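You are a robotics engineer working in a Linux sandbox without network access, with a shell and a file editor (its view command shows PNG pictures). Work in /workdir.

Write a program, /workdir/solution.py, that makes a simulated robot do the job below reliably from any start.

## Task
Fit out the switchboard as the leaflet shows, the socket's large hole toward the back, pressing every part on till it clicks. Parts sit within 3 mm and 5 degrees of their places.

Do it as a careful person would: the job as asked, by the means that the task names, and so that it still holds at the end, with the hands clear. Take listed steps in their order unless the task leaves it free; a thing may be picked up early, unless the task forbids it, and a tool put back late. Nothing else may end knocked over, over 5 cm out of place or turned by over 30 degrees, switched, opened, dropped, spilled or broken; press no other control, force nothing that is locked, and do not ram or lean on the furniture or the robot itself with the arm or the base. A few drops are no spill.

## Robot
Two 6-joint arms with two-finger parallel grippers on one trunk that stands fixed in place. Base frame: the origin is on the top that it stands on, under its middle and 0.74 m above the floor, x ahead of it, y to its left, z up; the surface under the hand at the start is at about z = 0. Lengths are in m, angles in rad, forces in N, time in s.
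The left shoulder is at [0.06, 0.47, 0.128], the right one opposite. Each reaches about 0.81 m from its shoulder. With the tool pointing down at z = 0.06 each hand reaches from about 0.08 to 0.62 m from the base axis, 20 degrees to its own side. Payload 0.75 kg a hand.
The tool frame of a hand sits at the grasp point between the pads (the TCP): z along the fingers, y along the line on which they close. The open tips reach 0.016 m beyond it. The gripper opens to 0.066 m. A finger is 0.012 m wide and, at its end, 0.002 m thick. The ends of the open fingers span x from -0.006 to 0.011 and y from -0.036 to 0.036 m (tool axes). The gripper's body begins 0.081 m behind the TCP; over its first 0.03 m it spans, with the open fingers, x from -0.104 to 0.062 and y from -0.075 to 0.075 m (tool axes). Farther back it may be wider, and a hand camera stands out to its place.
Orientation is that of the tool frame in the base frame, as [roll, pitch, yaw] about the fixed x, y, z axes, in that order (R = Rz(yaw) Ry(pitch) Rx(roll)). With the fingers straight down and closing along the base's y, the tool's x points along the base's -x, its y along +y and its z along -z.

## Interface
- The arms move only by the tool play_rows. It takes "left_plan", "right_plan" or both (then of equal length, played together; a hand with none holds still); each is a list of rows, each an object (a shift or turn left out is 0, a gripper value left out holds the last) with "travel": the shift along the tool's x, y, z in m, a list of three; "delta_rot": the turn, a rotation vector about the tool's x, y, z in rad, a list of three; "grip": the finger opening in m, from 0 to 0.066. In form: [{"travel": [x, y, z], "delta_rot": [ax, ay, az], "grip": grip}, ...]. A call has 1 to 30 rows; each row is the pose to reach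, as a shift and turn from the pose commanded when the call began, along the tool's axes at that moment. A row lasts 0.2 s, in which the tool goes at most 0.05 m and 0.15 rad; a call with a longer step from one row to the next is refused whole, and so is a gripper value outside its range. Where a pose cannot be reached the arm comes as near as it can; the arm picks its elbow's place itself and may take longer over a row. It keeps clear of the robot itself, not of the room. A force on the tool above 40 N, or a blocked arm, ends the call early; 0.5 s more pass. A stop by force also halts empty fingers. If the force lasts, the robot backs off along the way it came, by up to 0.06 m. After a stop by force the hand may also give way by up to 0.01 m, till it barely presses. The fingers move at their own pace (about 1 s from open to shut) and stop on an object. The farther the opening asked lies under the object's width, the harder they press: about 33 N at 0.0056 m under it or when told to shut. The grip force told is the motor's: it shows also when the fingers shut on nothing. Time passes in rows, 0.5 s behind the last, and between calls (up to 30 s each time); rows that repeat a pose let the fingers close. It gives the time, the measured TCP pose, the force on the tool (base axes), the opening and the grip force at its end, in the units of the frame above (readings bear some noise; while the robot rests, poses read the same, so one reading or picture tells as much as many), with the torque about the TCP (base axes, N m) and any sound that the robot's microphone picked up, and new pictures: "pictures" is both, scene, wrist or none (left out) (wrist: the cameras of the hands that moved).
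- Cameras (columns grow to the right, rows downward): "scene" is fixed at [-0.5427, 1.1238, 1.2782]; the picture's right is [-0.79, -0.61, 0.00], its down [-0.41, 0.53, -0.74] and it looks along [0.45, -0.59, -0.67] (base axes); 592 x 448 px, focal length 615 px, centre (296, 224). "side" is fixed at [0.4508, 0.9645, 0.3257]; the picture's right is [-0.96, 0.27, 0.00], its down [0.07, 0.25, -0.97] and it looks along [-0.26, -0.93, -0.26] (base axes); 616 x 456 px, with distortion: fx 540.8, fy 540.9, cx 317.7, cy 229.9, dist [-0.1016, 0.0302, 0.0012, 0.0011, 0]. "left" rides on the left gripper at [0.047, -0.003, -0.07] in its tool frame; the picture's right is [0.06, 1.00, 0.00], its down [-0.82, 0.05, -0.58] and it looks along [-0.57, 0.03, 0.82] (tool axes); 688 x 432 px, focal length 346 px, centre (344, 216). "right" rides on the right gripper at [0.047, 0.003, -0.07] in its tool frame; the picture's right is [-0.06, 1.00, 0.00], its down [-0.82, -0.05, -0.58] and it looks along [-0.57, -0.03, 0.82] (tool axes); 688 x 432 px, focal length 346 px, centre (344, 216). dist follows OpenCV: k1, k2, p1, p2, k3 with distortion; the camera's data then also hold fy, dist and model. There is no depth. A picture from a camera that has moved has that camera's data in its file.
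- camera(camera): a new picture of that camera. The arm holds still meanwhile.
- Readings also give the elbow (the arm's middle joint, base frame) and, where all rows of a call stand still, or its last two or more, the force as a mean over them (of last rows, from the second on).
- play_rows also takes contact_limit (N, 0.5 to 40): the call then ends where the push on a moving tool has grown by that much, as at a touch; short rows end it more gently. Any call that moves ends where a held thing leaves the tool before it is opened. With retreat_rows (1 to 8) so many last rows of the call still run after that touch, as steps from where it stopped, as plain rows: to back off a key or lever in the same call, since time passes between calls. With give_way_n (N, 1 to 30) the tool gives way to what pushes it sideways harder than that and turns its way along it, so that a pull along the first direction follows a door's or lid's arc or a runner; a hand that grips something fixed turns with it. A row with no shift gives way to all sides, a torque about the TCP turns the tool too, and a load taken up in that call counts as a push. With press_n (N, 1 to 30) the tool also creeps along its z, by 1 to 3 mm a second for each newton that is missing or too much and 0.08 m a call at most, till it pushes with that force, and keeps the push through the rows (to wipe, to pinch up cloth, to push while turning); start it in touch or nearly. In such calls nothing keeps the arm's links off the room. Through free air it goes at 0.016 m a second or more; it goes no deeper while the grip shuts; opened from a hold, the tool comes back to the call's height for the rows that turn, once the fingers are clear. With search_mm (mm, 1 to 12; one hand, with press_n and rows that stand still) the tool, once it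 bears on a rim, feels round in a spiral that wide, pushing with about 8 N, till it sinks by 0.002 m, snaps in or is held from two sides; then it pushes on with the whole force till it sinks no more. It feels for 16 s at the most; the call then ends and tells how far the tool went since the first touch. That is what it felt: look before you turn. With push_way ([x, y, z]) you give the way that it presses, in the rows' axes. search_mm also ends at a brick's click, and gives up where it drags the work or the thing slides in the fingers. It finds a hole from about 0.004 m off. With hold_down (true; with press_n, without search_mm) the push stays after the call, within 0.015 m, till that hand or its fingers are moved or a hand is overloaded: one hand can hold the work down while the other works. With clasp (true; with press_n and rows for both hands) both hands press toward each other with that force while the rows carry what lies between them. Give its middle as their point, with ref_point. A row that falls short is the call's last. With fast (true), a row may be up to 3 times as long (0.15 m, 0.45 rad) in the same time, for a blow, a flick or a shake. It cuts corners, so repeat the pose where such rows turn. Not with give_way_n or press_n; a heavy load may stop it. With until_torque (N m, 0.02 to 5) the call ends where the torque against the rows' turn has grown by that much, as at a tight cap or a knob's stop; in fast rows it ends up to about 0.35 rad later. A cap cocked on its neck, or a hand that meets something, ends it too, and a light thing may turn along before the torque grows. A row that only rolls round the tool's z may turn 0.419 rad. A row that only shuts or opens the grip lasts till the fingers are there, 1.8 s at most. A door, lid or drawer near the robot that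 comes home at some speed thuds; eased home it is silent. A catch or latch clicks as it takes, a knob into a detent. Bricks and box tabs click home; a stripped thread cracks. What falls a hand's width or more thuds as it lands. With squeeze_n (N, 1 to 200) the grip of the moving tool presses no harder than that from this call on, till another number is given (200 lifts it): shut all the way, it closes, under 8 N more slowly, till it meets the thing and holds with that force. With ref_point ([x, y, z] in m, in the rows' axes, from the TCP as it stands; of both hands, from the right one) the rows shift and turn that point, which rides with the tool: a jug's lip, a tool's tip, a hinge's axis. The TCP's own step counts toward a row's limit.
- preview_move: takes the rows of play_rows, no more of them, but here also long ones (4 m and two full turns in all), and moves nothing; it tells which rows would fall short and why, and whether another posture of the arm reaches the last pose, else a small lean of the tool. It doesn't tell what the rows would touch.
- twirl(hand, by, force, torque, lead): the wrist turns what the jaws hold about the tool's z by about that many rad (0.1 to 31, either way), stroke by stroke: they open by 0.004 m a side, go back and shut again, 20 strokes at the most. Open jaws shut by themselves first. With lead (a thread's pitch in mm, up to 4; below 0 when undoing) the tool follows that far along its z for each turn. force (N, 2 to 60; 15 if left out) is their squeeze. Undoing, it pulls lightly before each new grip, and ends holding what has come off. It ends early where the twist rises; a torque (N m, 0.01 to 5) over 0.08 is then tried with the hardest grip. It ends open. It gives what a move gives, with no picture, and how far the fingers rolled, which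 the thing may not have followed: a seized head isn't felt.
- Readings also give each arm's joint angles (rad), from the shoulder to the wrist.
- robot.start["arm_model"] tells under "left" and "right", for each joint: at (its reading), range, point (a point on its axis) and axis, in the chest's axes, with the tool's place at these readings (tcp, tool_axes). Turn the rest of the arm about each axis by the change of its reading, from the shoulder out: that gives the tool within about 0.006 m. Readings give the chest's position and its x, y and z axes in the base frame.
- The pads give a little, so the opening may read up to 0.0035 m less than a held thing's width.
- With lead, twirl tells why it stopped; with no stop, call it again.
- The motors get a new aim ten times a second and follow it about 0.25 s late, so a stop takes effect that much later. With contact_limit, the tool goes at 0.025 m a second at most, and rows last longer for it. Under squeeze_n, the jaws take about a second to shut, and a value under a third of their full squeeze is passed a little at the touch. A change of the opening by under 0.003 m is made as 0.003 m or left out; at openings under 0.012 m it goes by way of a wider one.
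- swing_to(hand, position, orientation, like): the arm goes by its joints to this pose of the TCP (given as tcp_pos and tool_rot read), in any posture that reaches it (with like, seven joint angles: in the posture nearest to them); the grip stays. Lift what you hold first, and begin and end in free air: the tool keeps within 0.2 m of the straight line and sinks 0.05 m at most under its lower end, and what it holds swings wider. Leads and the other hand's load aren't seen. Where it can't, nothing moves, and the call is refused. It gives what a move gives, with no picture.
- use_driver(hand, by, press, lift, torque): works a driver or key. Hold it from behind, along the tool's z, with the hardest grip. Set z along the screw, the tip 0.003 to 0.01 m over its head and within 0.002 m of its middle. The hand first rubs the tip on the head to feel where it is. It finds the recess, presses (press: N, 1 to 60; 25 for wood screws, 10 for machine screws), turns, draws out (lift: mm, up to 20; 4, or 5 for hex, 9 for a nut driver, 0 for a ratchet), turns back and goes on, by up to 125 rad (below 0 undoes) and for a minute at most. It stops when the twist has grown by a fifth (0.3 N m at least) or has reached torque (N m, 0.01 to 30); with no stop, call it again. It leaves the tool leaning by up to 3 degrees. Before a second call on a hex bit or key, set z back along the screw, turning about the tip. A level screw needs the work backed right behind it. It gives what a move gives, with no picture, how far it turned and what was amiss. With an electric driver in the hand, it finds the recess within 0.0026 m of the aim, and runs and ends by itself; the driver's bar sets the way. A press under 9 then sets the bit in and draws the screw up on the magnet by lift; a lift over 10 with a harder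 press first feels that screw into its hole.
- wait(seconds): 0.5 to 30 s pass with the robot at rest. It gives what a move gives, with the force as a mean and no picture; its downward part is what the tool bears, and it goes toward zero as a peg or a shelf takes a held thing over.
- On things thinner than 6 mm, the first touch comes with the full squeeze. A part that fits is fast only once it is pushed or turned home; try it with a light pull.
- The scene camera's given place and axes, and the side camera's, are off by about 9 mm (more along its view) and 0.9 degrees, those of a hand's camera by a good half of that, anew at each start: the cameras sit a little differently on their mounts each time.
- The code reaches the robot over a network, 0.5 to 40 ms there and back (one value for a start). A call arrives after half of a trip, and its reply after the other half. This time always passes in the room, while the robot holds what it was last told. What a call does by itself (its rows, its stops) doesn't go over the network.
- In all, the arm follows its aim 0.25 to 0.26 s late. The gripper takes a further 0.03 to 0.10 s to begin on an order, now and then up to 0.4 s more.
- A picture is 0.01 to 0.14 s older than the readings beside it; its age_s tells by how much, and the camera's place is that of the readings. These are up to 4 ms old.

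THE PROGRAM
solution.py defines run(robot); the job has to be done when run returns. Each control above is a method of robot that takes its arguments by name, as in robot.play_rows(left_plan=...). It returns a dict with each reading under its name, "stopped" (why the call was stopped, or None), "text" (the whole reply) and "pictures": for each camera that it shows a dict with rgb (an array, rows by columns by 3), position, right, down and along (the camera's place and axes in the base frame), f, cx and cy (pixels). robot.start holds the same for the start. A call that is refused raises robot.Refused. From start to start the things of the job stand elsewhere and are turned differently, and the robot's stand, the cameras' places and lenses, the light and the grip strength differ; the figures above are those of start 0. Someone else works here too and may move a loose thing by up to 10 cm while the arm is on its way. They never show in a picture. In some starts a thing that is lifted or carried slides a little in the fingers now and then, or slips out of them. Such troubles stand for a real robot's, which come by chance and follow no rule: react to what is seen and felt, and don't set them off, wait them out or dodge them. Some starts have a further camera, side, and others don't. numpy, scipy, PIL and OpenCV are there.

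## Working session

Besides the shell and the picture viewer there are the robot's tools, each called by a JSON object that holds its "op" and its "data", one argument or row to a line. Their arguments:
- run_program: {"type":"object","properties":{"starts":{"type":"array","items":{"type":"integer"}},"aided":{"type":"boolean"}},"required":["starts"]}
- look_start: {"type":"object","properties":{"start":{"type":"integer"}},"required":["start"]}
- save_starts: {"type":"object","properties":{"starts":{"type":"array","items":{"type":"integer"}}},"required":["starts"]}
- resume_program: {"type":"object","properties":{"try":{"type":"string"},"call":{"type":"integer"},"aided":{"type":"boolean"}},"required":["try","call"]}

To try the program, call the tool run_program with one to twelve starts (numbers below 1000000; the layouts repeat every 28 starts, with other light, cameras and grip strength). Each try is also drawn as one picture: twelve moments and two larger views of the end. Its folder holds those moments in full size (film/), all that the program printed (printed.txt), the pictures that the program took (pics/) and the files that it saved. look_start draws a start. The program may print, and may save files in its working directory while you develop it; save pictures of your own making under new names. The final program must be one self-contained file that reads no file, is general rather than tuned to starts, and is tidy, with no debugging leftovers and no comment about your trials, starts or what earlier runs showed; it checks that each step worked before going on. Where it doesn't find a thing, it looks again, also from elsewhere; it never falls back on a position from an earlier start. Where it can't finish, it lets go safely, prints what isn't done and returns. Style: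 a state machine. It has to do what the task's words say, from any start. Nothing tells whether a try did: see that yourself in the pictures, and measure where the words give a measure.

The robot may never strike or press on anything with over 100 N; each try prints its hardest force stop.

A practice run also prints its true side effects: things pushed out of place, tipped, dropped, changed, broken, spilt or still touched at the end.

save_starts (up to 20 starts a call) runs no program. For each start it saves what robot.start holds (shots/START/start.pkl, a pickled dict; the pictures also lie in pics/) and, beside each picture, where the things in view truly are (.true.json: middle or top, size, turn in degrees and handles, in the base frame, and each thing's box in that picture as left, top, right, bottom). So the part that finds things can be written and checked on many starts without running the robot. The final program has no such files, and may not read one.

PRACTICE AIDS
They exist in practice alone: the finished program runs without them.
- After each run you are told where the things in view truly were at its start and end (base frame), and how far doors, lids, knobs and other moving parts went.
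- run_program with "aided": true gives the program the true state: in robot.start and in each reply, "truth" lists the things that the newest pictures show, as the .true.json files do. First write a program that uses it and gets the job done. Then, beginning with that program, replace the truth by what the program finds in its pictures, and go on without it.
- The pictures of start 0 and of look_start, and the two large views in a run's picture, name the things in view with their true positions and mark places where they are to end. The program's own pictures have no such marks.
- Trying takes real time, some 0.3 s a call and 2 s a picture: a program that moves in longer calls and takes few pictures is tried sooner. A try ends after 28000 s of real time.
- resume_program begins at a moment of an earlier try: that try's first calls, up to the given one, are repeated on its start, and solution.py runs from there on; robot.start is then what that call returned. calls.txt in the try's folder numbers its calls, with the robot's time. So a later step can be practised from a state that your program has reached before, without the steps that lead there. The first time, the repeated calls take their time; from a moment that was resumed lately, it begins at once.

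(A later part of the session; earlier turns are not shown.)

```bash
cd /workdir/dev/src; cat 80_job*
```

```text
# ---------------------------------------------------------------- the job

class State(Enum):
    CALIBRATE = auto()   # learn the hand cameras' mounts and the joints' errors; find the box
    SURVEY = auto()      # find the leaflet and the loose parts
    SEARCH = auto()      # look for one that has been moved or has fallen
    CHOOSE = auto()      # take up the leaflet's next step, with a part for it
    INSPECT = auto()     # look at that part from near by and plan the grip
    PICK = auto()        # grip it and lift it
    CARRY = auto()       # see how it sits in the fingers and decide where it goes
    SET_DOWN = auto()    # put it on the table for a better grip
    ALIGN = auto()       # hold it over its seat and see where the box is
    INSERT = auto()      # lower it till it has entered
    PRESS = auto()       # push till it clicks, and let go
    VERIFY = auto()      # see that it sits
    RECOVER = auto()     # after trouble: put down what is held and get clear
    FINISH = auto()      # take the hands away and report


# How high over its seat a part first meets what takes it, and how low it has to get to be in.
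ENTRY = {'knob': (8.4, 5.2), 'carrier': (8.0, 7.2), 'frame': (10.0, 6.8)}
MODULE_ENTRY = (15.0, 11.9)
MAX_SETBACKS = 12     # for one step


class Fitter:
    """The state machine: each state is a method that gives the next state, or raises Trouble."""

    def __init__(self, robot):
        self.robot = robot
        self.arms = [Arm(robot, name) for name in ('left', 'right')]
        self.bench = Bench([arm.shoulder for arm in self.arms])
        self.random = np.random.default_rng(0)
        self.arm = self.arms[0]     # the one at work
        self.calibrated = False
        self.step = 0
        self.setbacks = self.surveys = self.pecks = 0
        self.shunned = []           # grips that have failed
        self.part = self.planner = self.grasp = self.goal = None
        self.trail = None           # where a part was last before it went missing
        self.hold = None            # the held part's pose in the tool frame
        self.may_seat = True        # out of the present grip
        self.width = 0.0            # and the opening at which the fingers stopped on it

    def run(self, state=State.CALIBRATE):
        while state:
            checkpoint(self, state)  # dev
            try:
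                state = getattr(self, state.name.lower())()
            except (Trouble, self.robot.Refused) as trouble:
                print(f'step {self.step + 1}: {trouble}')
                log('TROUBLE', trouble)  # dev
                self.setbacks += 1
                state = State.RECOVER if self.setbacks <= MAX_SETBACKS else State.FINISH

    # ------------------------------------------------------------ moving about

    def body(self):
        """The points of the hand at work and of what it holds."""
        points = hand_points(round(self.arm.opening))
        if self.hold is None:
            return points
        corners = SHAPES[self.part.kind].corners
        load = carry(self.hold, lattice(corners.min(0), corners.max(0), 20))
        return np.vstack([points, np.c_[load, np.full(len(load), 4)]])

    def travel(self, goal, grip=None):
        """Takes the hand to a pose, drawing it in and up on the way as far as needed to keep clear."""
        arm, obstacles, points = self.arm, self.bench.obstacles(), self.body()
        start, end = arm.q, arm.joints(goal)
        wanted = min(20, *(obstacles.clearance(arm.tool_at(q), points) - 2 for q in (start, end)))
        best, least = None, min(0, wanted) - 1e-3
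        for first, second in sorted(itertools.product((0, 0.2, 0.5, 1), repeat=2), key=sum):
            stops = [start, arm.drawn_in(start, first), arm.drawn_in(end, second), end]
            path = [q for a, b in zip(stops, stops[1:]) if (a != b).any() for q in arm.route(a, b)] or [end]
            if min(map(arm.room, path)) > min(0, arm.room(start), arm.room(end)) - 0.03:
                clear = min(obstacles.clearance(arm.tool_at(q), points) for q in path)
                if clear > least:
                    best, least = path, clear
                if clear >= wanted:
                    break
        if best is None:
            raise Trouble(f'the {arm.name} hand finds no clear way')
        arm.follow(best, grip)

    def park(self):
        arm = self.arm
        self.travel(pose(arm.shoulder + (280, -40 * arm.side, 110), down(0)), None if self.hold is not None else WIDE)

    def use(self, arm):
        if arm is not self.arm:
            self.park()
            self.arm = arm

    def look_at(self, point, distance, yaw=None, pitch=10 * DEG):
        arm, obstacles, points = self.arm, self.bench.obstacles(), self.body()
        for T in arm.viewpoints(point, distance, arm.bearing(point) if yaw is None else yaw, pitch):
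            if obstacles.clearance(T, points) > 12:
                self.travel(T, None if self.hold is not None else WIDE)
                return self.view()
        raise Trouble(f'the {arm.name} camera cannot be brought there')

    def view(self):
        view = self.arm.view()
        if self.hold is None and self.calibrated:
            self.bench.map_ground(view)
        return view

    def nearest_arm(self, point):
        return min(self.arms, key=lambda arm: apart(arm.shoulder, point))

    # ------------------------------------------------------------ getting to know the scene

    def calibrate(self):
        bench, sightings = self.bench, []
        for arm in self.arms:
            self.arm = arm
            arm.reset_aim()
            self.park()
            pictures = [arm.picture()]
            self.travel(pose((260, 250 * arm.side, 240), down(-20 * DEG * arm.side, 15 * DEG)))
            pictures.append(arm.picture())
            arm.cast = colour_cast(pictures)
            arm.mount, met = find_mount(pictures, [arm.opening], arm.mount, arm.cast)
            log('   mount', arm.mount[:3, 3], met)  # dev
            self.park()
        for number, arm in enumerate(self.arms):
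            self.use(arm)
            for distance, yaw, pitch in ((280, 0, 10), (260, 60, 20), (220, 30, 35), (200, 0, 0), (180, -90, 0), (200, -150, 10)):
                box = find_box(self.look_at(bench.box[:3, 3], distance, yaw * DEG * arm.side, pitch * DEG),
                               bench.level_box, bench.board)
                if box is not None:
                    bench.box = box
                    sightings.append((number, arm.q, inv(arm.tool) @ box))
                log('   box', None if box is None else box[:3, 3])  # dev
            if sum(k == number for k, _, _ in sightings) < 4:
                raise Trouble(f'the {arm.name} camera does not find the box')
        errors, worst = find_joint_errors([arm.shoulder for arm in self.arms], sightings)
        log('   errors', errors * 1e3, worst)  # dev
        if worst > 3:
            raise Trouble('the views of the box do not agree')
        for arm, found in zip(self.arms, errors):
            arm.errors = found
        bench.box = self.arm.tool_at(sightings[-1][1]) @ sightings[-1][2]
        self.calibrated = True
        return State.SURVEY

    def survey(self):
        """Each further survey starts afresh and looks from other places."""
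        bench, views = self.bench, []
        for arm in sorted(self.arms, key=lambda arm: arm is not self.arm):
            self.use(arm)
            for x, y in ((130, 110), (260, 190), (390, 130), (390, 390), (270, 410), (170, 310)):
                shift = self.random.uniform(-1, 1, 3) * (self.surveys > 0)
                point = np.array([x, y * arm.side, 0]) + shift * (35, 35, 0)
                views.append(self.look_at(point, 260, arm.bearing(point) * 0.5 + shift[2] * 50 * DEG, 18 * DEG))
        bench.find_sheet()
        bench.loose = []
        bench.take_stock([bench.masked(view) for view in views])
        log('   loose', *['%s(%d,%d t%d %.2f)' % (p.kind, *p.middle[:2], tilt(p.T) / DEG, p.share) for p in bench.loose])  # dev
        self.surveys += 1
        return State.CHOOSE

    def search(self):
        """Looks from three sides round the place where a part was last."""
        bench, point = self.bench, self.trail * (1, 1, 0)
        self.trail = None
        self.use(self.nearest_arm(point))
        views = [self.look_at(point, 240, self.arm.bearing(point) + yaw * DEG, 15 * DEG) for yaw in (0, 100, -100)]
        bench.take_stock([bench.masked(view) for view in views], point, 170)
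        log('   loose', *['%s(%d,%d t%d %.2f)' % (p.kind, *p.middle[:2], tilt(p.T) / DEG, p.share) for p in bench.loose])  # dev
        return State.CHOOSE

    def choose(self):
        """Of like parts the left one goes to the left seat, so that each hand works on its own side."""
        bench = self.bench
        if not bench.missing:
            return State.FINISH
        self.step = len(bench.done)
        kind = LEAFLET[self.step][0]
        seats = sorted((step for step in range(self.step, len(LEAFLET)) if LEAFLET[step][0] == kind),
                       key=lambda step: tuple(LEAFLET[step][1][:2, 3]))
        parts = sorted((part for part in bench.loose if part.kind == kind), key=lambda part: -part.share - part.met)
        if parts:
            parts = sorted(parts[:len(seats)], key=lambda part: -part.middle[1])
            self.part = parts[(min(seats.index(self.step), len(parts) - 1) + self.setbacks // 4) % len(parts)]
            return State.INSPECT
        doubtful = [part for part in bench.loose if not part.met
                    and sum(other.kind == part.kind for other in bench.loose) > bench.missing.count(part.kind)]
        if doubtful:
            self.look_closely(max(doubtful, key=lambda part: part.score))
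            return State.CHOOSE
        print(f'step {self.step + 1}: no {kind} is in sight')
        if self.setbacks >= 3:
            bench.fallen.add(kind)
        self.setbacks += 3
        return State.SURVEY if self.setbacks <= MAX_SETBACKS else State.FINISH

    def look_closely(self, seen):
        """Gives what a near view shows where this part was seen; None if there is nothing."""
        bench, point = self.bench, seen.middle
        self.use(self.nearest_arm(point))
        yaw = self.arm.bearing(point) + self.random.normal() * min(self.setbacks, 3) * 15 * DEG
        view = bench.masked(self.look_at(point, 200 if seen.kind == 'frame' else 160, yaw))
        bench.loose.remove(seen)
        ways = [way for way in bench.ways if (way[0] == 'frame') == (seen.kind == 'frame')]
        part = examine(view, point * (1, 1, 0) + Z * 3, ways, seen.kind)
        if part is None:
            return None
        log('   close', part.kind, part.middle, 'tilt %.0f share %.2f met %.2f' % (tilt(part.T) / DEG, part.share, part.met), truth(part))  # dev
        view.cover_shape(SHAPES[part.kind], part.T)
        bench.take_stock([view], part.middle, 100)
        bench.loose = [other for other in bench.loose if not same_thing(part, other)] + [part]
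        return part

    def square_up(self, part):
        """The regulator's face is nearly square: which way its body lies shows only from the side."""
        poses, votes = (part.T, spun(part.T, np.pi / 2)), 0
        for yaw in (-45, 45, 0):
            side = np.round((self.arm.bearing(part.middle) + yaw * DEG - heading(part.T)) / (np.pi / 2)) * np.pi / 2
            view = self.look_at(part.middle, 150, heading(part.T) + side + (yaw == 0) * np.pi / 4, -25 * DEG)
            same, other = (max(fit[0] for fit in edge_fits(SHAPES[part.kind], T, [view], (2, 2, 2, 0.3, 0.3, 2), 8))
                           for T in poses)
            votes += other - same
            log('   square', '%.3f %.3f' % (same, other), 'view %.0f' % (np.arccos(unit(view.camera[:3, 3] - part.middle)[2]) / DEG), 'heading %.0f' % (heading(part.T) / DEG), truth(part))  # dev
            if abs(votes) > 0.12:
                break
        part.T = poses[int(votes > 0)]

    def inspect(self):
        seen = self.part
        self.part = self.look_closely(seen)
        if self.part is None or self.part.kind != seen.kind:
            self.trail = seen.middle
            raise Trouble(f'the {seen.kind} is not where it was seen')
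        if self.part.kind == 'regulator':
            self.square_up(self.part)
        self.planner = Planner(self.bench, self.arms, self.part, self.step, self.shunned)
        arm, self.grasp = self.planner.first_grip()
        self.use(arm)
        return State.PICK

    # ------------------------------------------------------------ handling a part

    def opening_at(self, tool, width):
        """The opening that leaves the fingers the most room between the part and its neighbours."""
        obstacles = self.bench.obstacles(but=self.part)
        return max((min(width + spare, WIDE) for spare in (14, 11, 8, 6)), key=lambda opening: min(
            obstacles.clearance(moved(tool, Z * 3), hand_points(opening)), (opening - width) / 2, 5))

    def pick(self):
        arm, part, grasp, shape = self.arm, self.part, self.grasp, SHAPES[self.part.kind]
        self.shunned.append((arm.name, part.T @ grasp.T))
        self.travel(moved(part.T @ grasp.T, Z * 45), WIDE)
        level = tilt(part.T) < 1.5 * DEG
        T, met = fit_edges(shape, part.T, [self.view()], (3, 3, 2, *[0.5 if level else 3] * 2, 0.1 if part.kind == 'knob' else 3))
        log('   second look', gap(part.T, T) * UNITS, '%.2f' % met)  # dev
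        if met < 0.35:
            raise Trouble(f'the {part.kind} is no longer there')
        part.T, tool = T, T @ grasp.T
        opening = self.opening_at(tool, grasp.width)
        arm.go(moved(tool, Z * 25), grip=opening)
        arm.go(moved(tool, Z * 16), within=2.5, pace=6)
        arm.go(tool, within=1.8, pace=6)
        log('   at grasp', gap(tool, arm.tool) * UNITS, opening)  # dev
        if abs(gap(tool, arm.tool)[2]) > 4:
            raise Trouble(f'the fingers do not get down beside the {part.kind}')
        self.hold = clamped(inv(arm.tool) @ T, grasp)
        arm.grip(0)
        self.width = arm.opening
        log('   width', self.width, grasp.width)  # dev
        if not -5 < arm.opening - grasp.width < 2:
            self.hold = None
            arm.grip(opening)
            raise Trouble(f'the fingers did not close on the {part.kind} as they should')
        self.bench.loose.remove(part)
        arm.rise(50, pace=10)
        self.shunned.pop()
        self.may_seat = True
        return State.CARRY

    def check_hold(self, leeway):
        """Sees again how the part sits in the fingers. Gives the view, with the part left out of it."""
        arm, shape = self.arm, SHAPES[self.part.kind]
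        if arm.opening < self.width - 5:
            raise Trouble(f'the {self.part.kind} has left the fingers')
        view = self.view()
        view.screens = [(self.bench.board, self.bench.box)]
        T, met = fit_edges(shape, arm.tool @ self.hold, [view], leeway, 14, arm.tool[:3, :3])
        log('   hold', gap(self.hold, inv(arm.tool) @ T) * UNITS, '%.2f' % met)  # dev
        self.hold = inv(arm.tool) @ T
        view.screens = []
        view.cover_shape(shape, T)
        return view

    def carry(self):
        self.check_hold((2, 0.7, 1.5, 1, 6, 1))
        T = inv(self.hold)
        grasp = Grasp(T, self.grasp.width, 0, seating_cost(self.part.kind, T))
        self.goal, is_seat = self.planner.destination(self.arm, grasp, self.may_seat)
        return State.ALIGN if is_seat else State.SET_DOWN

    def set_down(self):
        arm, tool = self.arm, self.goal @ inv(self.hold)
        self.travel(moved(tool, Z * 45))
        arm.go(moved(tool, Z * 8))
        arm.go(moved(tool, -Z * 2), pace=3)
        self.part.T, self.part.met = arm.tool @ self.hold, 0.0
        log('   put down', gap(self.goal, self.part.T) * UNITS, arm.force)  # dev
        self.bench.loose.append(self.part)
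        self.let_go()
        return State.INSPECT

    def let_go(self):
        arm = self.arm
        arm.relax()
        self.hold = None
        arm.grip(self.width + 11)
        arm.go(moved(arm.tool, Z * 20), pace=7)
        arm.rise(30)

    # ------------------------------------------------------------ seating it

    @property
    def entry(self):
        return ENTRY.get(self.part.kind, MODULE_ENTRY)

    @property
    def seat(self):
        """The part's seat, turned the way that was chosen."""
        seat = pose(carry(self.bench.box, LEAFLET[self.step][1][:3, 3]), self.bench.level_box[:3, :3])
        return min((spun(seat, angle) for angle in turns_alike(self.part.kind)),
                   key=lambda T: np.linalg.norm(gap(T, self.goal)[3:]))

    def over_seat(self, height, aside=(0, 0)):
        return moved(self.seat, self.bench.level_box[:3, :3] @ (*aside, height)) @ inv(self.hold)

    @property
    def offset(self):
        """The held part's place, counted from its seat in the box's axes."""
        return gap(self.seat, self.arm.tool @ self.hold)[:3] @ self.bench.level_box[:3, :3]

    def check_box(self, view):
        """Refines the box's pose; tells whether the view shows it about where it was."""
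        bench = self.bench
        box, met = fit_edges(bench.board, bench.level_box, [view], (3, 3, 1, 0.4, 0.4, 1.5))
        log('   box', gap(bench.level_box, box) * UNITS, '%.2f' % met)  # dev
        if met > 0.6:
            bench.box = box
        return met > 0.6

    def refind_box(self):
        bench = self.bench
        self.arm.rise(50)
        for distance, yaw in ((260, 0), (300, 60), (300, -60)):
            point = bench.level_box[:3, 3]
            view = self.look_at(point, distance, self.arm.bearing(point) + yaw * DEG)
            if self.hold is not None:
                view.cover_shape(SHAPES[self.part.kind], self.arm.tool @ self.hold)
            box = find_box(view, bench.level_box, bench.board)
            if box is not None:
                bench.box = box
                self.planner = Planner(bench, self.arms, self.part, self.step, self.shunned)
                return
        raise Trouble('the box is not in sight')

    def align(self):
        self.travel(self.over_seat(self.entry[0] + 35))
        if not self.check_box(self.check_hold((1, 0.5, 1, 1, 3, 1))):
            self.setbacks += 1
            self.refind_box()
            return State.CARRY
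        self.pecks = 0
        self.arm.clicked = False
        return State.INSERT

    def insert(self):
        arm, (entry, entered) = self.arm, self.entry
        arm.go(self.over_seat(entry + 14), pace=8)
        if not self.check_box(self.check_hold((1, 0.5, 1, 1, 3, 1))):
            raise Trouble('the box is not where it was')
        aside = self.random.normal(size=2) * 0.15 * min(self.pecks, 6)
        arm.go(self.over_seat(entry + 9, aside), pace=3)
        arm.go(self.over_seat(entry + 4, aside), pace=3)
        before = gap(self.seat, arm.tool @ self.hold) * UNITS  # dev
        arm.go(self.over_seat(entry - 5, aside), pace=2)
        log('   peck', aside, self.offset, 'from', before, arm.force)  # dev
        if self.offset[2] < entered:
            return State.PRESS
        arm.go(moved(arm.tool, Z * 8), pace=4)
        self.pecks += 1
        if self.pecks > 12:
            raise Trouble(f'the {self.part.kind} does not enter')
        return State.INSERT

    def press(self):
        arm = self.arm
        if self.offset[2] > 7:
            arm.go(self.over_seat(3, self.offset[:2] / 2), pace=3)
        while not arm.clicked and arm.strain < 36 and arm.force[2] < 32:
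            arm.push(-Z * 3)
            log('   push', self.offset, 'strain %.1f' % arm.strain, arm.force)  # dev
            if self.offset[2] < -8:
                break
        if not arm.clicked:
            raise Trouble(f'the {self.part.kind} does not click')
        self.let_go()
        return State.VERIFY

    def verify(self):
        bench = self.bench
        self.arm.grip(WIDE)
        view = self.view()
        bench.done.append(self.step)
        self.check_box(view)
        seat = self.seat
        view.screens = [(board(tuple(bench.done[:-1])), bench.box)]
        T, met = fit_edges(SHAPES[self.part.kind], seat, [view], (1, 1, 3, 1, 1, 1))
        log('   seated', gap(seat, T) * UNITS, '%.2f' % met, truth(Sighting(self.part.kind, seat, 0, 0)))  # dev
        self.part, self.setbacks, self.shunned = None, 0, []
        return State.CHOOSE

    # ------------------------------------------------------------ trouble, and the end

    def recover(self):
        arm, place = self.arm, self.arm.tool[:3, 3]
        arm.rise(50, pace=8)
        arm.reset_aim()
        if not self.calibrated:
            return State.CALIBRATE
        if self.hold is not None:
            if arm.opening > self.width - 5:
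                self.may_seat = False
                return State.CARRY
            self.hold, self.trail = None, place
            self.bench.fallen.add(self.part.kind)
            log('   LOST at', place)  # dev
        return State.CHOOSE if self.trail is None else State.SEARCH

    def put_away(self):
        if self.hold is not None and self.arm.opening > self.width - 5:
            self.may_seat = False
            self.carry()
            self.set_down()

    def finish(self):
        for action in (lambda: self.arm.rise(50), self.arm.reset_aim, self.put_away, self.park):
            try:
                action()
            except (Trouble, self.robot.Refused) as trouble:
                print(f'at the end: {trouble}')
        missing = self.bench.missing
        print('not done: ' + ', '.join(missing) if missing else 'the switchboard is fitted out')


def run(robot):
    Fitter(robot).run()
```

```bash
cd /workdir/dev/src; cat 10_geom.py 20_shape.py 25_parts.py
```

```text
"""Fits out the switchboard: ten modules, the knob, the fuse carrier and two frames.

Everything is found in the hand cameras by matching simple 3-D models to the pictures.
Lengths are in mm, angles in rad, poses are 4 x 4 matrices.
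"""
import itertools
import math
from dataclasses import dataclass
from enum import Enum, auto
from functools import cache, cached_property

import cv2
import numpy as np
from scipy import ndimage
from scipy.optimize import least_squares
from scipy.spatial.transform import Rotation

DEG = np.pi / 180
X, Y, Z = np.eye(3)


# ---------------------------------------------------------------- geometry

def rot(vector):
    return cv2.Rodrigues(np.asarray(vector, float))[0]


def rotvec(matrix):
    return Rotation.from_matrix(matrix).as_rotvec()


def unit(v):
    return v / (np.linalg.norm(v, axis=-1, keepdims=True) + 1e-12)


def pose(position=(0, 0, 0), axes=None):
    T = np.eye(4)
    T[:3, 3] = position
    if axes is not None:
        T[:3, :3] = axes
    return T


def turn(vector):
    return pose(axes=rot(vector))


def inv(T):
    return pose(-T[:3, :3].T @ T[:3, 3], T[:3, :3].T)


def carry(T, points):
    return points @ T[:3, :3].T + T[:3, 3]


def moved(T, shift=(0, 0, 0), spin=(0, 0, 0)):
    """T shifted, and turned about its own origin, both in the axes it is given in."""
    return pose(T[:3, 3] + shift, rot(spin) @ T[:3, :3])


def gap(A, B):
    """The shift and turn that take pose A to pose B."""
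    return np.r_[B[:3, 3] - A[:3, 3], rotvec(B[:3, :3] @ A[:3, :3].T)]


def tilt(T):
    return np.arccos(np.clip(T[2, 2], -1, 1))


def heading(T):
    return np.arctan2(T[1, 0] - T[0, 1], T[0, 0] + T[1, 1])


def apart(a, b):
    """The distance between two points, seen from above."""
    return np.hypot(a[0] - b[0], a[1] - b[1])


def lattice(low, high, pitch):
    steps = [np.linspace(a, b, int(np.ceil(abs(b - a) / pitch)) + 1) for a, b in zip(low, high)]
    return np.stack(np.meshgrid(*steps), -1).reshape(-1, len(steps))


def rect(width, length, x=0.0, y=0.0):
    return np.array([[-1, -1], [1, -1], [1, 1], [-1, 1]]) * (width / 2, length / 2) + (x, y)


def disc(diameter, x=0.0, y=0.0, corners=20):
    a = np.arange(corners) * 2 * np.pi / corners
    return np.c_[np.cos(a), np.sin(a)] * diameter / 2 + (x, y)


def raised(points, *heights):
    return np.vstack([np.c_[points[:, :2], np.full(len(points), z)] for z in heights])


# ---------------------------------------------------------------- models

# Colours as (log red/green, log blue/green, log green): mean, and spread.
COLOURS = {
    'table': ((-0.165, -0.13, 4.85), (0.035, 0.04, 0.33)),
    'board': ((-0.165, 0.27, 4.45), (0.05, 0.06, 0.30)),
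    'white': ((0.02, -0.05, 5.25), (0.04, 0.045, 0.28)),
    'ivory': ((0.035, -0.13, 5.25), (0.04, 0.05, 0.28)),
    'grey': ((0.0, 0.0, 4.95), (0.035, 0.035, 0.22)),
    'steel': ((0.0, 0.0, 4.85), (0.04, 0.05, 0.38)),
    'chrome': ((0.0, 0.02, 5.1), (0.05, 0.06, 0.45)),
    'black': ((-0.02, 0.02, 3.70), (0.055, 0.085, 0.40)),
    'dark': ((-0.02, 0.02, 3.50), (0.06, 0.09, 0.35)),
    'red': ((0.88, -0.07, 4.20), (0.22, 0.08, 0.35)),
    'orange': ((0.50, -0.70, 4.75), (0.12, 0.24, 0.30)),
    'gold': ((0.16, -0.45, 4.80), (0.045, 0.12, 0.42)),
    'yellow': ((0.15, -1.10, 5.05), (0.05, 0.24, 0.28)),
    'green': ((-0.68, -0.44, 4.85), (0.19, 0.10, 0.32)),
    'wood': ((0.19, -0.13, 4.30), (0.08, 0.08, 0.28)),
}
PALETTE = list(COLOURS)


class Shape:
    """A thing made of convex blocks and flat marks, stacked along its z axis."""

    def __init__(self):
        self.pieces = []   # corners, colour, whether it is a flat mark
        self.solids = []   # face normals, face offsets
        self.lines = []    # two ends, the two faces' normals, bevel, colour, whether flat

    def block(self, outline, low, high, colour, bevel=0.0, edged=True):
        sides = self._normals(outline)
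        self.pieces.append((raised(outline, low, high), PALETTE.index(colour), False))
        self.solids.append((np.vstack([sides, Z, -Z]), np.r_[(sides[:, :2] * outline).sum(1), high, -low]))
        return self.walls(outline, low, high, colour, bevel) if edged else self

    def walls(self, outline, low, high, colour, bevel=0.0):
        """The edges of a block, or of a hole if the outline runs clockwise."""
        sides = self._normals(outline)
        before = np.roll(sides, 1, 0)
        mitre = (sides + before) / (1 + (sides * before).sum(1, keepdims=True))
        core = outline - bevel * mitre[:, :2]
        lower, upper = raised(core, low + bevel), raised(core, high - bevel)
        for i in range(len(core)):
            self.lines += [(upper[i - 1], upper[i], Z, before[i], bevel, colour, False),
                           (lower[i - 1], lower[i], -Z, before[i], bevel, colour, False),
                           (lower[i], upper[i], before[i], sides[i], bevel, colour, False)]
        return self

    def mark(self, outline, z, colour):
        corners = raised(outline, z + 0.01)
        self.pieces.append((corners, PALETTE.index(colour), True))
        for a, b, side in zip(corners, np.roll(corners, -1, 0), self._normals(outline)):
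            self.lines.append((a, b, Z, side, 0.0, colour, True))
        return self

    def add(self, other, shift):
        self.pieces += [(corners + shift, *rest) for corners, *rest in other.pieces]
        self.solids += [(normals, offsets + normals @ shift) for normals, offsets in other.solids]
        self.lines += [(a + shift, b + shift, *rest) for a, b, *rest in other.lines]

    @staticmethod
    def _normals(outline):
        d = np.roll(outline, -1, 0) - outline
        return unit(np.c_[d[:, 1], -d[:, 0], np.zeros(len(d))])

    @cached_property
    def edges(self):
        *geometry, colours, flat = zip(*self.lines)
        return [np.array(column) for column in (*geometry, [PALETTE.index(c) for c in colours], flat)]

    @cached_property
    def corners(self):
        return np.vstack([corners for corners, _, _ in self.pieces])

    @cached_property
    def middle(self):
        return (self.corners.min(0) + self.corners.max(0)) / 2

    @cached_property
    def size(self):
        return np.ptp(self.corners, axis=0)

    @cached_property
    def bounds(self):
        """The lowest and highest corner of each block."""
        return [(corners.min(0), corners.max(0)) for corners, _, flat in self.pieces if not flat]

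    def hides(self, points, eye):
        """Which points cannot be seen from the eye (both in the shape's frame)."""
        hidden = np.zeros(len(points), bool)
        for normals, offsets in self.solids:
            pace = (eye - points) @ normals.T
            reach = (offsets - 0.2 - points @ normals.T) / np.where(abs(pace) < 1e-9, 1e-9, pace)
            enter = np.where(pace < 0, reach, 0).max(1)
            hidden |= np.where(pace >= 0, reach, 1).min(1) > np.maximum(enter, 0)
        return hidden


PITCH = 22.5        # from one pocket to the next
ROW = 37.9          # from the middle of the box to the middle of a row
BOX_HEIGHT = 38.0


def module(colour, cells=1):
    """A body for the pocket below z = 0, and a faceplate above it."""
    return (Shape().block(rect(18.5 + PITCH * (cells - 1), 37.3), -15, 2, 'black')
            .block(rect(22.1 * cells, 45), 0, 10, colour, 0.9))


def frame():
    shape = Shape().walls(rect(165, 58), 0, 9, 'gold', 0.4).walls(rect(135.6, 46.2)[::-1], 0, 9, 'gold')
    for side in (-1, 1):
        shape.block(rect(165, 5.9, 0, side * 26.05), 0, 9, 'gold', edged=False)
        shape.block(rect(14.7, 58, side * 75.15, 0), 0, 9, 'gold', edged=False)
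    return shape


def regulator():
    shape = module('grey', 2).block(disc(5.4, corners=12), 8, 19.4, 'gold')
    for dot in disc(36, corners=8):
        shape.mark(disc(2.8, *dot, 6), 10, 'white')
    return shape


SHAPES = {
    'main': module('red').block(rect(16, 34), 8, 12.6, 'red', edged=False),
    'switch': module('white').block(rect(16, 34), 8, 12.6, 'white', edged=False),
    'bell': module('white').block(disc(17.7), 8, 14.2, 'green', 1),
    'neon': module('black').block(rect(14, 26.4), 8, 13, 'orange', 1),
    'base': module('black').mark(rect(11.7, 29.7), 10, 'dark'),
    'regulator': regulator(),
    'socket': (module('ivory', 2).mark(disc(7.3, 0, 11.2, 12), 10, 'black')
               .mark(disc(5.3, 9.3, -10.5, 12), 10, 'black').mark(disc(5.3, -9.3, -10.5, 12), 10, 'black')),
    'knob': Shape().block(disc(28), 0, 14.4, 'black', 0.8).mark(disc(20.6), 15.2, 'chrome'),
    'carrier': (Shape().block(rect(10.5, 27.7), -8, 2, 'gold').block(rect(16, 34), 0, 14, 'white', 1.55)
                .mark(rect(3.8, 19.6), 14, 'red')),
    'frame': frame(),
}

# The leaflet's steps: what goes where in the box's frame (x to the right, y to the back, z = 0 on its top).
LEAFLET = [(kind, pose((cells * PITCH, row * ROW, z))) for kind, cells, row, z in (
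    ('main', -2.5, 1, 0), ('base', -1.5, 1, 0), ('neon', -0.5, 1, 0), ('switch', 0.5, 1, 0), ('regulator', 2, 1, 0),
    ('socket', -2, -1, 0), ('switch', -0.5, -1, 0), ('switch', 0.5, -1, 0), ('switch', 1.5, -1, 0), ('bell', 2.5, -1, 0),
    ('knob', 2, 1, 11), ('carrier', -1.5, 1, 10), ('frame', 0, 1, 0), ('frame', 0, -1, 0))]


@cache
def board(done):
    """The box with the parts of these steps on it."""
    shape = Shape().block(rect(199.4, 155.5), -BOX_HEIGHT, -21, 'wood', 2.5).block(rect(175, 138.8), -21, 0, 'steel')
    shape.mark(rect(99.8, 11.8), 0.3, 'yellow')
    for step, (kind, seat) in enumerate(LEAFLET):
        if step in done:
            shape.add(SHAPES[kind], seat[:3, 3])
        elif step < 10:
            shape.mark(rect(SHAPES[kind].size[0] - 2.9 + 0.4 * (SHAPES[kind].size[0] > 30), 38.1, *seat[:2, 3]), 0, 'black')
    return shape
```

```bash
cd /workdir/dev/src; cat 30_view.py 35_search.py
```

```text
# ---------------------------------------------------------------- seeing

def log_colour(rgb):
    r, g, b = np.log(rgb + 12).transpose(2, 0, 1)
    return np.dstack([r - g, b - g, g])


def colour_cast(pictures):
    """How a camera's colours differ from COLOURS, told by the table top."""
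    pixels = np.vstack([log_colour(cv2.blur(p['rgb'].astype(np.float32), (3, 3)))[::4, ::4].reshape(-1, 3)
                        for p in pictures])
    table = np.array(COLOURS['table'][0])
    found = table
    for width in (0.12, 0.08, 0.05):
        near = (abs(pixels - found) < (width, width, 0.5)).all(1)
        if near.sum() > 100:
            found = np.median(pixels[near], axis=0)
    return (found - table - (0, 0, 0.15)).astype(np.float32)


class View:
    """One picture of a hand camera, and where that camera was."""

    def __init__(self, picture, camera, cast):
        self.rgb = picture['rgb'].astype(np.float32)
        self.focal = picture['f']
        self.centre = np.array([picture['cx'], picture['cy']]) - 0.5
        self.camera, self.cast = camera, cast
        self.blind = np.zeros(self.rgb.shape[:2], np.uint8)
        self.screens = []   # shapes, with their poses, that may hide what is looked for

    def pixels(self, points):
        local = carry(inv(self.camera), points)
        return local[..., :2] / np.maximum(local[..., 2:], 1) * self.focal + self.centre

    def ray(self, pixel):
        return self.camera[:3, :3] @ np.r_[(np.asarray(pixel) - self.centre) / self.focal, 1]

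    def point_at(self, pixel, height):
        ray = self.ray(pixel)
        return self.camera[:3, 3] + ray * (height - self.camera[2, 3]) / min(ray[2], -1e-3)

    def sees(self, pixels):
        at = pixels.round().astype(int)
        seen = ((at > 3) & (at < np.array(self.blind.shape[::-1]) - 4)).all(1)
        seen[seen] = self.blind[at[seen, 1], at[seen, 0]] == 0
        return seen

    def cover(self, points, margin=3):
        """Leaves out the part of the picture that the hull of these points takes."""
        hull = cv2.convexHull(np.clip(self.pixels(points), -9999, 9999).round().astype(np.int32))
        cv2.fillConvexPoly(self.blind, hull, 1)
        cv2.polylines(self.blind, [hull], True, 1, 2 * margin + 1)

    def cover_shape(self, shape, T):
        for corners, _, _ in shape.pieces:
            self.cover(carry(T, corners))

    @cached_property
    def likeness(self):
        """For each colour a map, from 0 to 1, of how well the pixels agree with it."""
        colour = log_colour(cv2.GaussianBlur(self.rgb, (0, 0), 0.7)) - self.cast
        maps = []
        for mean, spread in COLOURS.values():
            off = (colour - np.float32(mean)) / np.float32(spread)
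            maps.append(1 / (1 + (np.einsum('ijk,ijk->ij', off, off) / 7) ** 3))
        return np.array(maps)

    @cached_property
    def ground(self):
        return self.likeness[:2].max(0)

    @cached_property
    def lines(self):
        """The picture's edges, one pixel wide and weighed by their steepness."""
        light = (np.sqrt(cv2.GaussianBlur(self.rgb, (0, 0), 0.8) + 20) * 200).astype(np.int16)
        dx, dy = (cv2.Sobel(light, cv2.CV_16S, *order) for order in ((1, 0), (0, 1)))
        steep = np.hypot(dx, dy).max(2)
        return (cv2.Canny(dx, dy, 150, 300, L2gradient=True) > 0) * steep ** 2 / (steep ** 2 + 300 ** 2)

    def paint(self, shape, T, corner, size, scale=1.0):
        """Draws a shape into a window of the picture: colour numbers, 0 where it isn't."""
        canvas = np.zeros(size[::-1], np.uint8)
        eye = carry(inv(T), self.camera[:3, 3])[2]
        points = ((self.pixels(carry(T, shape.corners)) - corner + 0.5) * scale - 0.5) * 16
        points = np.clip(points, -1e5, 1e5).astype(np.int32)
        layers, first = [], 0
        for corners, colour, flat in shape.pieces:
            low, high = corners[0, 2], corners[-1, 2]
            if not flat or eye > high:
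                layers.append((-max(low - eye, eye - high, 0), first, len(corners), colour))
            first += len(corners)
        for _, first, count, colour in sorted(layers):
            hull = cv2.convexHull(points[first:first + count])
            cv2.fillConvexPoly(canvas, hull, colour, shift=4)
        return canvas


def edge_spots(shape, T, view, pitch=3.0):
    """Spots on the outline and the marks that the view should show: their places, their edges'
    outward normals in the picture, and their colours."""
    a, b, face1, face2, bevel, colour, flat = shape.edges
    local = inv(view.camera) @ T
    eye = inv(local)[:3, 3]
    front1, front2 = ((eye - a) * face1).sum(1) > 0, ((eye - a) * face2).sum(1) > 0
    length = np.linalg.norm(view.pixels(carry(T, a)) - view.pixels(carry(T, b)), axis=1)
    count = np.where(np.where(flat, front1, front1 != front2), np.clip(length // pitch, 1, 150), 0).astype(int)
    out = unit(np.cross(b - a, a - eye))
    out *= np.sign((out * (face2 + face1 * ~flat[:, None])).sum(1))[:, None]
    edge = np.repeat(np.arange(len(a)), count)
    along = (np.arange(len(edge)) - np.repeat(count.cumsum() - count, count) + 0.5) / count[edge]
    points = (a + bevel[:, None] * out)[edge] + (b - a)[edge] * along[:, None]
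    pixels, normals = view.pixels(carry(T, points)), unit((out @ local[:3, :3].T)[edge, :2])
    keep = view.sees(pixels) & ((count[edge] < 5) | (np.minimum(along, 1 - along) * length[edge] > 2.5))
    for screen, place in view.screens:
        keep[keep] = ~screen.hides(carry(inv(place) @ T, points[keep]), carry(inv(place), view.camera[:3, 3]))
    if shape.pieces:
        keep[keep] = ~shape.hides(points[keep], eye)
        column, row = (pixels + 3 * normals)[keep].round().astype(int).T
        keep[keep] = view.paint(shape, T, 0, view.blind.shape[::-1])[row, column] != colour[edge[keep]]
    return carry(T, points[keep]), normals[keep], colour[edge[keep]]


def explained(shape, T, view):
    """How many pixels of the picture's edges lie on the shape's visible edges, inner ones included."""
    a, b, face1, face2, bevel, _, flat = shape.edges
    eye = carry(inv(T), view.camera[:3, 3])
    front1, front2, bend = ((eye - a) * face1).sum(1) > 0, ((eye - a) * face2).sum(1) > 0, (face1 * face2).sum(1)
    front = np.where(flat, front1, (front1 != front2) | front1 & (bend < 0.5))
    corner = a + (bevel / (1 + bend))[:, None] * (face1 + face2)
    points = np.vstack([np.linspace(start, start + way, int(3 * np.linalg.norm(way)) + 1)
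                        for start, way in zip(corner[front], (b - a)[front])])
    pixels = view.pixels(carry(T, points[~shape.hides(points, eye)]))
    columns, rows = pixels[view.sees(pixels)].round().astype(int).T
    drawn = np.zeros_like(view.blind)
    drawn[rows, columns] = 1
    return (view.lines * cv2.dilate(drawn, np.ones((3, 3)))).sum()


def edge_evidence(shape, T, views, reach, pitch=3.0):
    """For each edge spot: how it moves across its edge as the shape moves; and, every half pixel
    across the edge, how steeply the picture changes and how well the colours there suit this edge."""
    steps = np.arange(-reach - 2, reach + 2.1, 0.5)
    evidence = [(np.zeros((0, 6)), *np.zeros((2, 0, len(steps) - 8)))]
    for view in views:
        points, normals, colours = edge_spots(shape, T, view, pitch)
        if not len(points):
            continue
        local = carry(inv(view.camera), points)
        way = np.c_[normals, -(normals * local[:, :2]).sum(1) / local[:, 2]] * view.focal / local[:, 2:]
        way = way @ view.camera[:3, :3].T
        line = (view.pixels(points)[:, None] + steps[:, None] * normals[:, None]).astype(np.float32)
        aside = (normals[:, None, ::-1] * (1, -1)).astype(np.float32)
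        profile = sum(cv2.remap(view.rgb, line + k * aside, None, cv2.INTER_LINEAR, borderMode=cv2.BORDER_REPLICATE)
                      for k in (-1, 0, 1)) / 3
        slope = np.linalg.norm(profile[:, 5:-3] - profile[:, 3:-5], axis=2) / np.sqrt(profile[:, 4:-4].mean(2) / 100 + 0.2)
        at = np.clip(line.round().astype(int), 0, np.array(view.blind.shape[::-1]) - 1)
        like = view.likeness[colours[:, None], at[..., 1], at[..., 0]]
        evidence.append((np.c_[way, np.cross(points - T[:3, 3], way)], slope, like[:, :-8] * (1 - 0.7 * like[:, 8:])))
    return [np.vstack(column) for column in zip(*evidence)]


def seek_edges(shape, T, views, stiffness, reach):
    """Poses near T at which most edge spots fall on edges, looked for by random tries; from one to
    the next, colour counts less."""
    motion, slope, like = edge_evidence(shape, T, views, reach, 5)
    if len(motion) < 8:
        return
    motion, slope, like = (column[::len(motion) // 150 + 1] for column in (motion, slope, like))
    random = np.random.default_rng(0)
    for trust in (0.9, 0.7, 0.4, 0.0):
        suits, best = slope / (slope + 12) * (1 - trust + trust * like), np.zeros((1, 6))
        for width in (reach / 2, reach / 5, reach / 10 + 0.5, 1.0):
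            spread = np.linalg.cholesky(np.linalg.inv(stiffness + motion.T @ motion / len(motion) / width ** 2 * 3))
            tries = np.vstack([best, np.repeat(best, 1600 // len(best), 0) + random.normal(size=(1600, 6)) @ spread.T])
            blur = 0.4 * width + 0.6
            soft = cv2.GaussianBlur(cv2.dilate(suits, np.ones((1, 2 * int(blur) + 1))), (4 * int(blur) + 1, 1), blur)
            at = np.clip((tries @ motion.T + reach) * 2 + 0.5, 0, 4 * reach).astype(int)
            scores = soft[np.arange(len(motion)), at].mean(1) - 0.004 * ((tries @ stiffness) * tries).sum(1)
            best = tries[np.argsort(-scores)[:20]]
        yield moved(T, best[0, :3], best[0, 3:])


def settle_on_edges(shape, T, views, stiffness, prior):
    """Draws a shape onto the nearest edges. Gives a score, the pose and the share of edges met."""
    steps = np.arange(-5, 5.1, 0.5)
    for spread in (2, 1.5, 1, 1):
        motion, slope, like = edge_evidence(shape, T, views, 6)
        if len(motion) < 12:
            return -1.0, prior, 0.0
        peaks = (slope[:, 2:-2] >= slope[:, 3:-1]) & (slope[:, 2:-2] > slope[:, 1:-3])
        score = peaks * (slope / (slope + 12) * (0.12 + like))[:, 2:-2] * np.exp(-0.5 * (steps / spread) ** 2)
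        rows, best = np.arange(len(score)), score.argmax(1)
        before, peak, after = (slope[rows, best + k] for k in (0, 2, 4))
        offset = steps[best] + np.clip((before - after) / (2 * (before - 2 * peak + after) - 1e-6), -0.5, 0.5)
        clear, step = (score.max(1) > 0.003) * peak ** 2 / (peak ** 2 + 64), np.zeros(6)
        for _ in range(4):
            weighted = motion.T * clear / (1 + ((offset - motion @ step) / (0.6 * spread)) ** 2)
            step = np.linalg.solve(stiffness + weighted @ motion, stiffness @ gap(T, prior) + weighted @ offset)
        T = moved(T, step[:3], step[3:])
    met, strayed = clear * (abs(offset - motion @ step) < 0.9), gap(prior, T)
    return np.mean(met * (0.6 + 0.4 * like[rows, best + 2])) - 0.004 * strayed @ stiffness @ strayed, T, met.mean()


def edge_fits(shape, T, views, leeway, reach=12, axes=np.eye(3)):
    """Ways to move a shape onto its edges in the views; they may be up to `reach` pixels away. The
    leeway (mm and degrees, in the given axes) holds it back."""
    scaled = np.kron(np.eye(2), axes) / (np.array(leeway) * (1, 1, 1, DEG, DEG, DEG))
    stiffness = scaled @ scaled.T
    starts = [T, *seek_edges(shape, T, views, stiffness, reach)]
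    return [settle_on_edges(shape, start, views, stiffness, T) for start in starts]


def fit_edges(*args):
    """The best of these: the pose, and the share of edges met."""
    return max(edge_fits(*args), key=lambda fit: fit[0])[1:]


class Window:
    """A shrunken part of a view in which painted shapes are compared with the colours seen."""

    def __init__(self, view, point, radius, pixels_per_mm=0.8, slide=np.inf):
        self.view, self.slide = view, slide
        per_mm = view.focal / max(carry(inv(view.camera), point)[2], 50)
        self.shrink = max(1, round(per_mm / pixels_per_mm))
        self.side = 2 * int(radius * per_mm * 1.15 / self.shrink)
        self.corner = (view.pixels(point) - self.side * self.shrink / 2).round()
        self.per_mm = per_mm / self.shrink
        self.seen = self._cut(1 - view.blind.astype(np.float32))
        self.ground = self._cut(view.ground)
        self.gains = {}

    def _cut(self, image):
        full = self.side * self.shrink
        part = cv2.warpAffine(image, np.c_[np.eye(2), -self.corner], (full, full), flags=cv2.INTER_NEAREST)
        return cv2.resize(part, (self.side, self.side), interpolation=cv2.INTER_AREA)

    def gain(self, colour):
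        """What a pixel earns if it is painted this colour (0: if it borders on the shape)."""
        if colour not in self.gains:
            if colour:
                like = self._cut(self.view.likeness[colour])
                self.gains[colour] = (1.6 * like - 0.6 - 0.6 * self.ground) * self.seen
            else:
                self.gains[colour] = 0.5 * (self.ground - 1) * self.seen
        return self.gains[colour]

    def match(self, shape, T):
        """Slides the painted shape over the window. Gives the score (mm2), its share of the best
        possible one, and the pose moved to where it fits."""
        view = self.view
        canvas = view.paint(shape, T, self.corner, (self.side, self.side), 1 / self.shrink)
        border = cv2.dilate(canvas, np.ones((5, 5))) > 0
        x, y, w, h = cv2.boundingRect(border.astype(np.uint8))
        if not w:
            return -np.inf, 0.0, T
        canvas, border = canvas[y:y + h, x:x + w], border[y:y + h, x:x + w]
        scores = sum(cv2.matchTemplate(self.gain(colour), ((canvas == colour) & border).astype(np.float32), cv2.TM_CCORR)
                     for colour in np.unique(canvas))
        middle = carry(T, shape.middle)
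        centred = self.side / 2 - (view.pixels(middle) - self.corner) / self.shrink + (x, y)
        rows, columns = np.ogrid[:scores.shape[0], :scores.shape[1]]
        astray = np.hypot(columns - centred[0], rows - centred[1]) - self.slide * self.per_mm
        _, score, _, at = cv2.minMaxLoc(scores - 100 * np.maximum(astray, 0))
        there = view.point_at(view.pixels(middle) + (np.array(at) - (x, y)) * self.shrink, middle[2])
        return score / self.per_mm ** 2, score / np.count_nonzero(canvas), moved(T, there - middle)


def nudge(window, shape, T, steps, axes=(X, Y, Z)):
    """Turns a shape about its middle, step by step, as long as it matches the window better."""
    best = window.match(shape, T)
    for step, axis in itertools.product(steps, axes):
        for sign in (1, -1):
            spin = pose(shape.middle) @ turn(axis * step * sign) @ pose(-shape.middle)
            tried = window.match(shape, best[2] @ spin)
            if tried[0] > best[0]:
                best = tried
                break
    return best


def find_box(view, guess, shape):
    """The box's pose in a view, searched for widely round the guess; None if it isn't seen."""
    window = Window(view, guess[:3, 3], 260, 0.4)
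    tries = [window.match(shape, moved(guess, Z * rise, Z * yaw * DEG))
             for yaw in range(-40, 41, 5) for rise in (-20, 0, 20)]
    best, best_met = None, 0.55
    for _, _, T in sorted(tries, key=lambda found: -found[0])[:4]:
        T = nudge(window, shape, T, (4 * DEG, 2 * DEG))[2]
        T = fit_edges(shape, T, [view], (20, 20, 20, 5, 5, 5), 16)[0]
        for pockets in (0, -1, 1):
            found, met = fit_edges(shape, T @ pose(X * pockets * PITCH), [view], (9, 9, 9, 3, 3, 3), 6)
            if met > best_met:
                best, best_met = found, met
        if best_met > 0.75:
            break
    log('   find_box %.2f' % best_met)  # dev
    return best


@dataclass(eq=False)
class Sighting:
    kind: str
    T: np.ndarray
    score: float      # how well its colours fit, in mm2
    share: float      # and as a share of the best possible
    met: float = 0.0  # the share of its edges met in a near view

    @property
    def middle(self):
        return carry(self.T, SHAPES[self.kind].middle)


RESTS = [np.eye(3), rot(Y * 85 * DEG), rot(Y * np.pi), rot(X * 85 * DEG)]   # upright; on a side, the face, an end
KEY_COLOURS = {'main': 'red', 'switch': 'white', 'bell': 'white', 'neon': 'black', 'base': 'black', 'regulator': 'grey',
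               'socket': 'ivory', 'knob': 'black', 'carrier': 'white', 'frame': 'gold'}


def ways_to_lie(kinds, fallen):
    """Each kind with the ways in which it is looked for; one that has fallen may lie in any way."""
    return [(kind, rest) for kind in sorted(set(kinds))
            for rest in RESTS[:1 if kind == 'frame' else 4 if kind in fallen else 2]]


def resting_poses(kind, rest, point):
    """A part's poses at all headings, with its middle over a point on the ground."""
    shape, upright = SHAPES[kind], rest is RESTS[0]
    for yaw in range(0, 1 if upright and kind == 'knob' else 180 if upright and kind != 'socket' else 360,
                     6 if kind == 'frame' else 18):
        R = rot(Z * yaw * DEG) @ rest
        yield pose(point - np.r_[R[:2] @ shape.middle, (shape.corners @ R[2]).min()], R)


def explanations(view, point, ways, slide, expected=None):
    """The best ways to explain by its colours what the view shows round a point on the ground."""
    tries, windows = [], {}
    for kind, rest in ways:
        large = kind == 'frame'
        if large not in windows:
            windows[large] = Window(view, point + Z * 12, *((150, 0.6, 3 * slide) if large else (48, 0.8, slide)))
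        window = windows[large]
        if (window.gain(PALETTE.index(KEY_COLOURS[kind])) > 0.3).sum() >= 80 * window.per_mm ** 2:
            matches = (window.match(SHAPES[kind], T) for T in resting_poses(kind, rest, point))
            tries.append((*max(matches, key=lambda match: match[0]), kind))
    found = []
    for rank, (_, _, T, kind) in enumerate(sorted(tries, key=lambda match: -match[0])):
        if rank < 3 or kind == expected:
            steps = np.array((3, 1.5) if kind == 'frame' else (12, 8, 4)) * DEG
            score, share, T = nudge(windows[kind == 'frame'], SHAPES[kind], T, steps)
            found.append(Sighting(kind, T, score, share))
    return sorted(found, key=lambda part: -part.score)


def spots(view, weight, blur, level):
    """The points on the ground under the peaks of a map of the picture, highest first."""
    small = cv2.resize(weight * (view.blind == 0), None, fx=0.5, fy=0.5, interpolation=cv2.INTER_AREA)
    sigma = blur * view.focal / view.camera[2, 3] / 2
    smooth = cv2.GaussianBlur(small, (0, 0), sigma, borderType=cv2.BORDER_CONSTANT)
    rows, columns = np.nonzero((smooth == ndimage.maximum_filter(smooth, int(3 * sigma) + 1)) & (smooth > level))
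    order = np.argsort(-smooth[rows, columns])
    return [view.point_at((2 * columns[k], 2 * rows[k]), 15) - Z * 12 for k in order]


def find_parts(view, ways, within):
    """The loose parts that a view shows at points that pass the test `within`. Each clear find is
    left out of the view, so that its neighbours stand out."""
    found, tried, blind = [], [], view.blind.copy()
    gold = view.likeness[PALETTE.index('gold')]
    for large, weight, blur, level in [(True, gold, 30, 0.06)] + 2 * [(False, (1 - view.ground) * (1 - 0.7 * gold), 7, 0.5)]:
        for point in spots(view, weight, blur, level):
            if not within(point) or not large and any(apart(point, other) < 12 for other in tried):
                continue
            tried += [] if large else [point]
            for part in explanations(view, point, [way for way in ways if (way[0] == 'frame') == large], 30)[:1]:
                if part.share > 0.25 and within(part.middle):
                    found.append(part)
                    if part.share > 0.5 or large and part.share > 0.35:
                        view.cover_shape(SHAPES[part.kind], part.T)
    view.blind = blind
    return distinct(found)


def same_thing(a, b):
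    if a.kind == b.kind == 'frame':
        return (abs(carry(inv(a.T), b.middle)[:2]) < (140, 45)).all()
    return 'frame' not in (a.kind, b.kind) and apart(a.middle, b.middle) < 20


def distinct(sightings):
    """Of several sightings of one thing, the best."""
    kept = []
    for one in sorted(sightings, key=lambda part: -part.score):
        if not any(same_thing(other, one) for other in kept):
            kept.append(one)
    return kept


def spun(T, angle):
    return T @ turn(Z * angle)


def settled(part):
    """The pose that a part has if it lies flat on level ground; None if it is far from any such."""
    for rest, way in itertools.product(RESTS, (1, -1)):
        up = part.T[:3, :3] @ (rest[2] * (way, way, 1))
        if up[2] > np.cos(28 * DEG):
            axes = rot(unit(np.cross(up, Z)) * np.arccos(min(up[2], 1))) @ part.T[:3, :3]
            return pose(part.middle, axes) @ pose(-SHAPES[part.kind].middle)
    return None


def refine(view, part):
    """A part's likely poses, fitted to its edges in a near view, each with its merit."""
    shape = SHAPES[part.kind]
    window = Window(view, part.middle, 110 if part.kind == 'frame' else 40, 1.5, 4)
    for T in (spun(part.T, k * np.pi / 2) for k in range({'socket': 4, 'regulator': 2}.get(part.kind, 1))):
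        fits = [(1.0, fit) for fit in edge_fits(shape, T, [view], (4, 4, 4, 10, 10, 6), 16)]
        flat = settled(Sighting(part.kind, T, 0, 0))
        if flat is not None:
            fits += [(1.15, fit) for fit in edge_fits(shape, flat, [view], (3, 3, 3, 0.3, 0.3, 5))]
        for weight, (_, T, met) in fits:
            score, share, _ = window.match(shape, T)
            if met > 0.45 and share > 0.12:
                yield weight * score * met * explained(shape, T, view) ** 0.7, Sighting(part.kind, T, score, share, met)


def examine(view, point, ways, expected):
    """What a near view shows at a point, judged by both colours and edges; None if nothing fits."""
    fits = [(merit * (1.1 if part.kind == expected else 1), part)
            for rough in explanations(view, point, ways, 16, expected) if rough.share > 0.1
            for merit, part in refine(view, rough)]
    log('   examine', *{p.kind + ' t%.0f' % round(tilt(p.T) / DEG, -1): '%s t%.0f %.0f %.2f;' % (p.kind, tilt(p.T) / DEG, m, p.met) for m, p in sorted(fits, key=lambda f: f[0])[-25:]}.values())  # dev
    return max(fits, key=lambda fit: fit[0], default=(0, None))[1]
```

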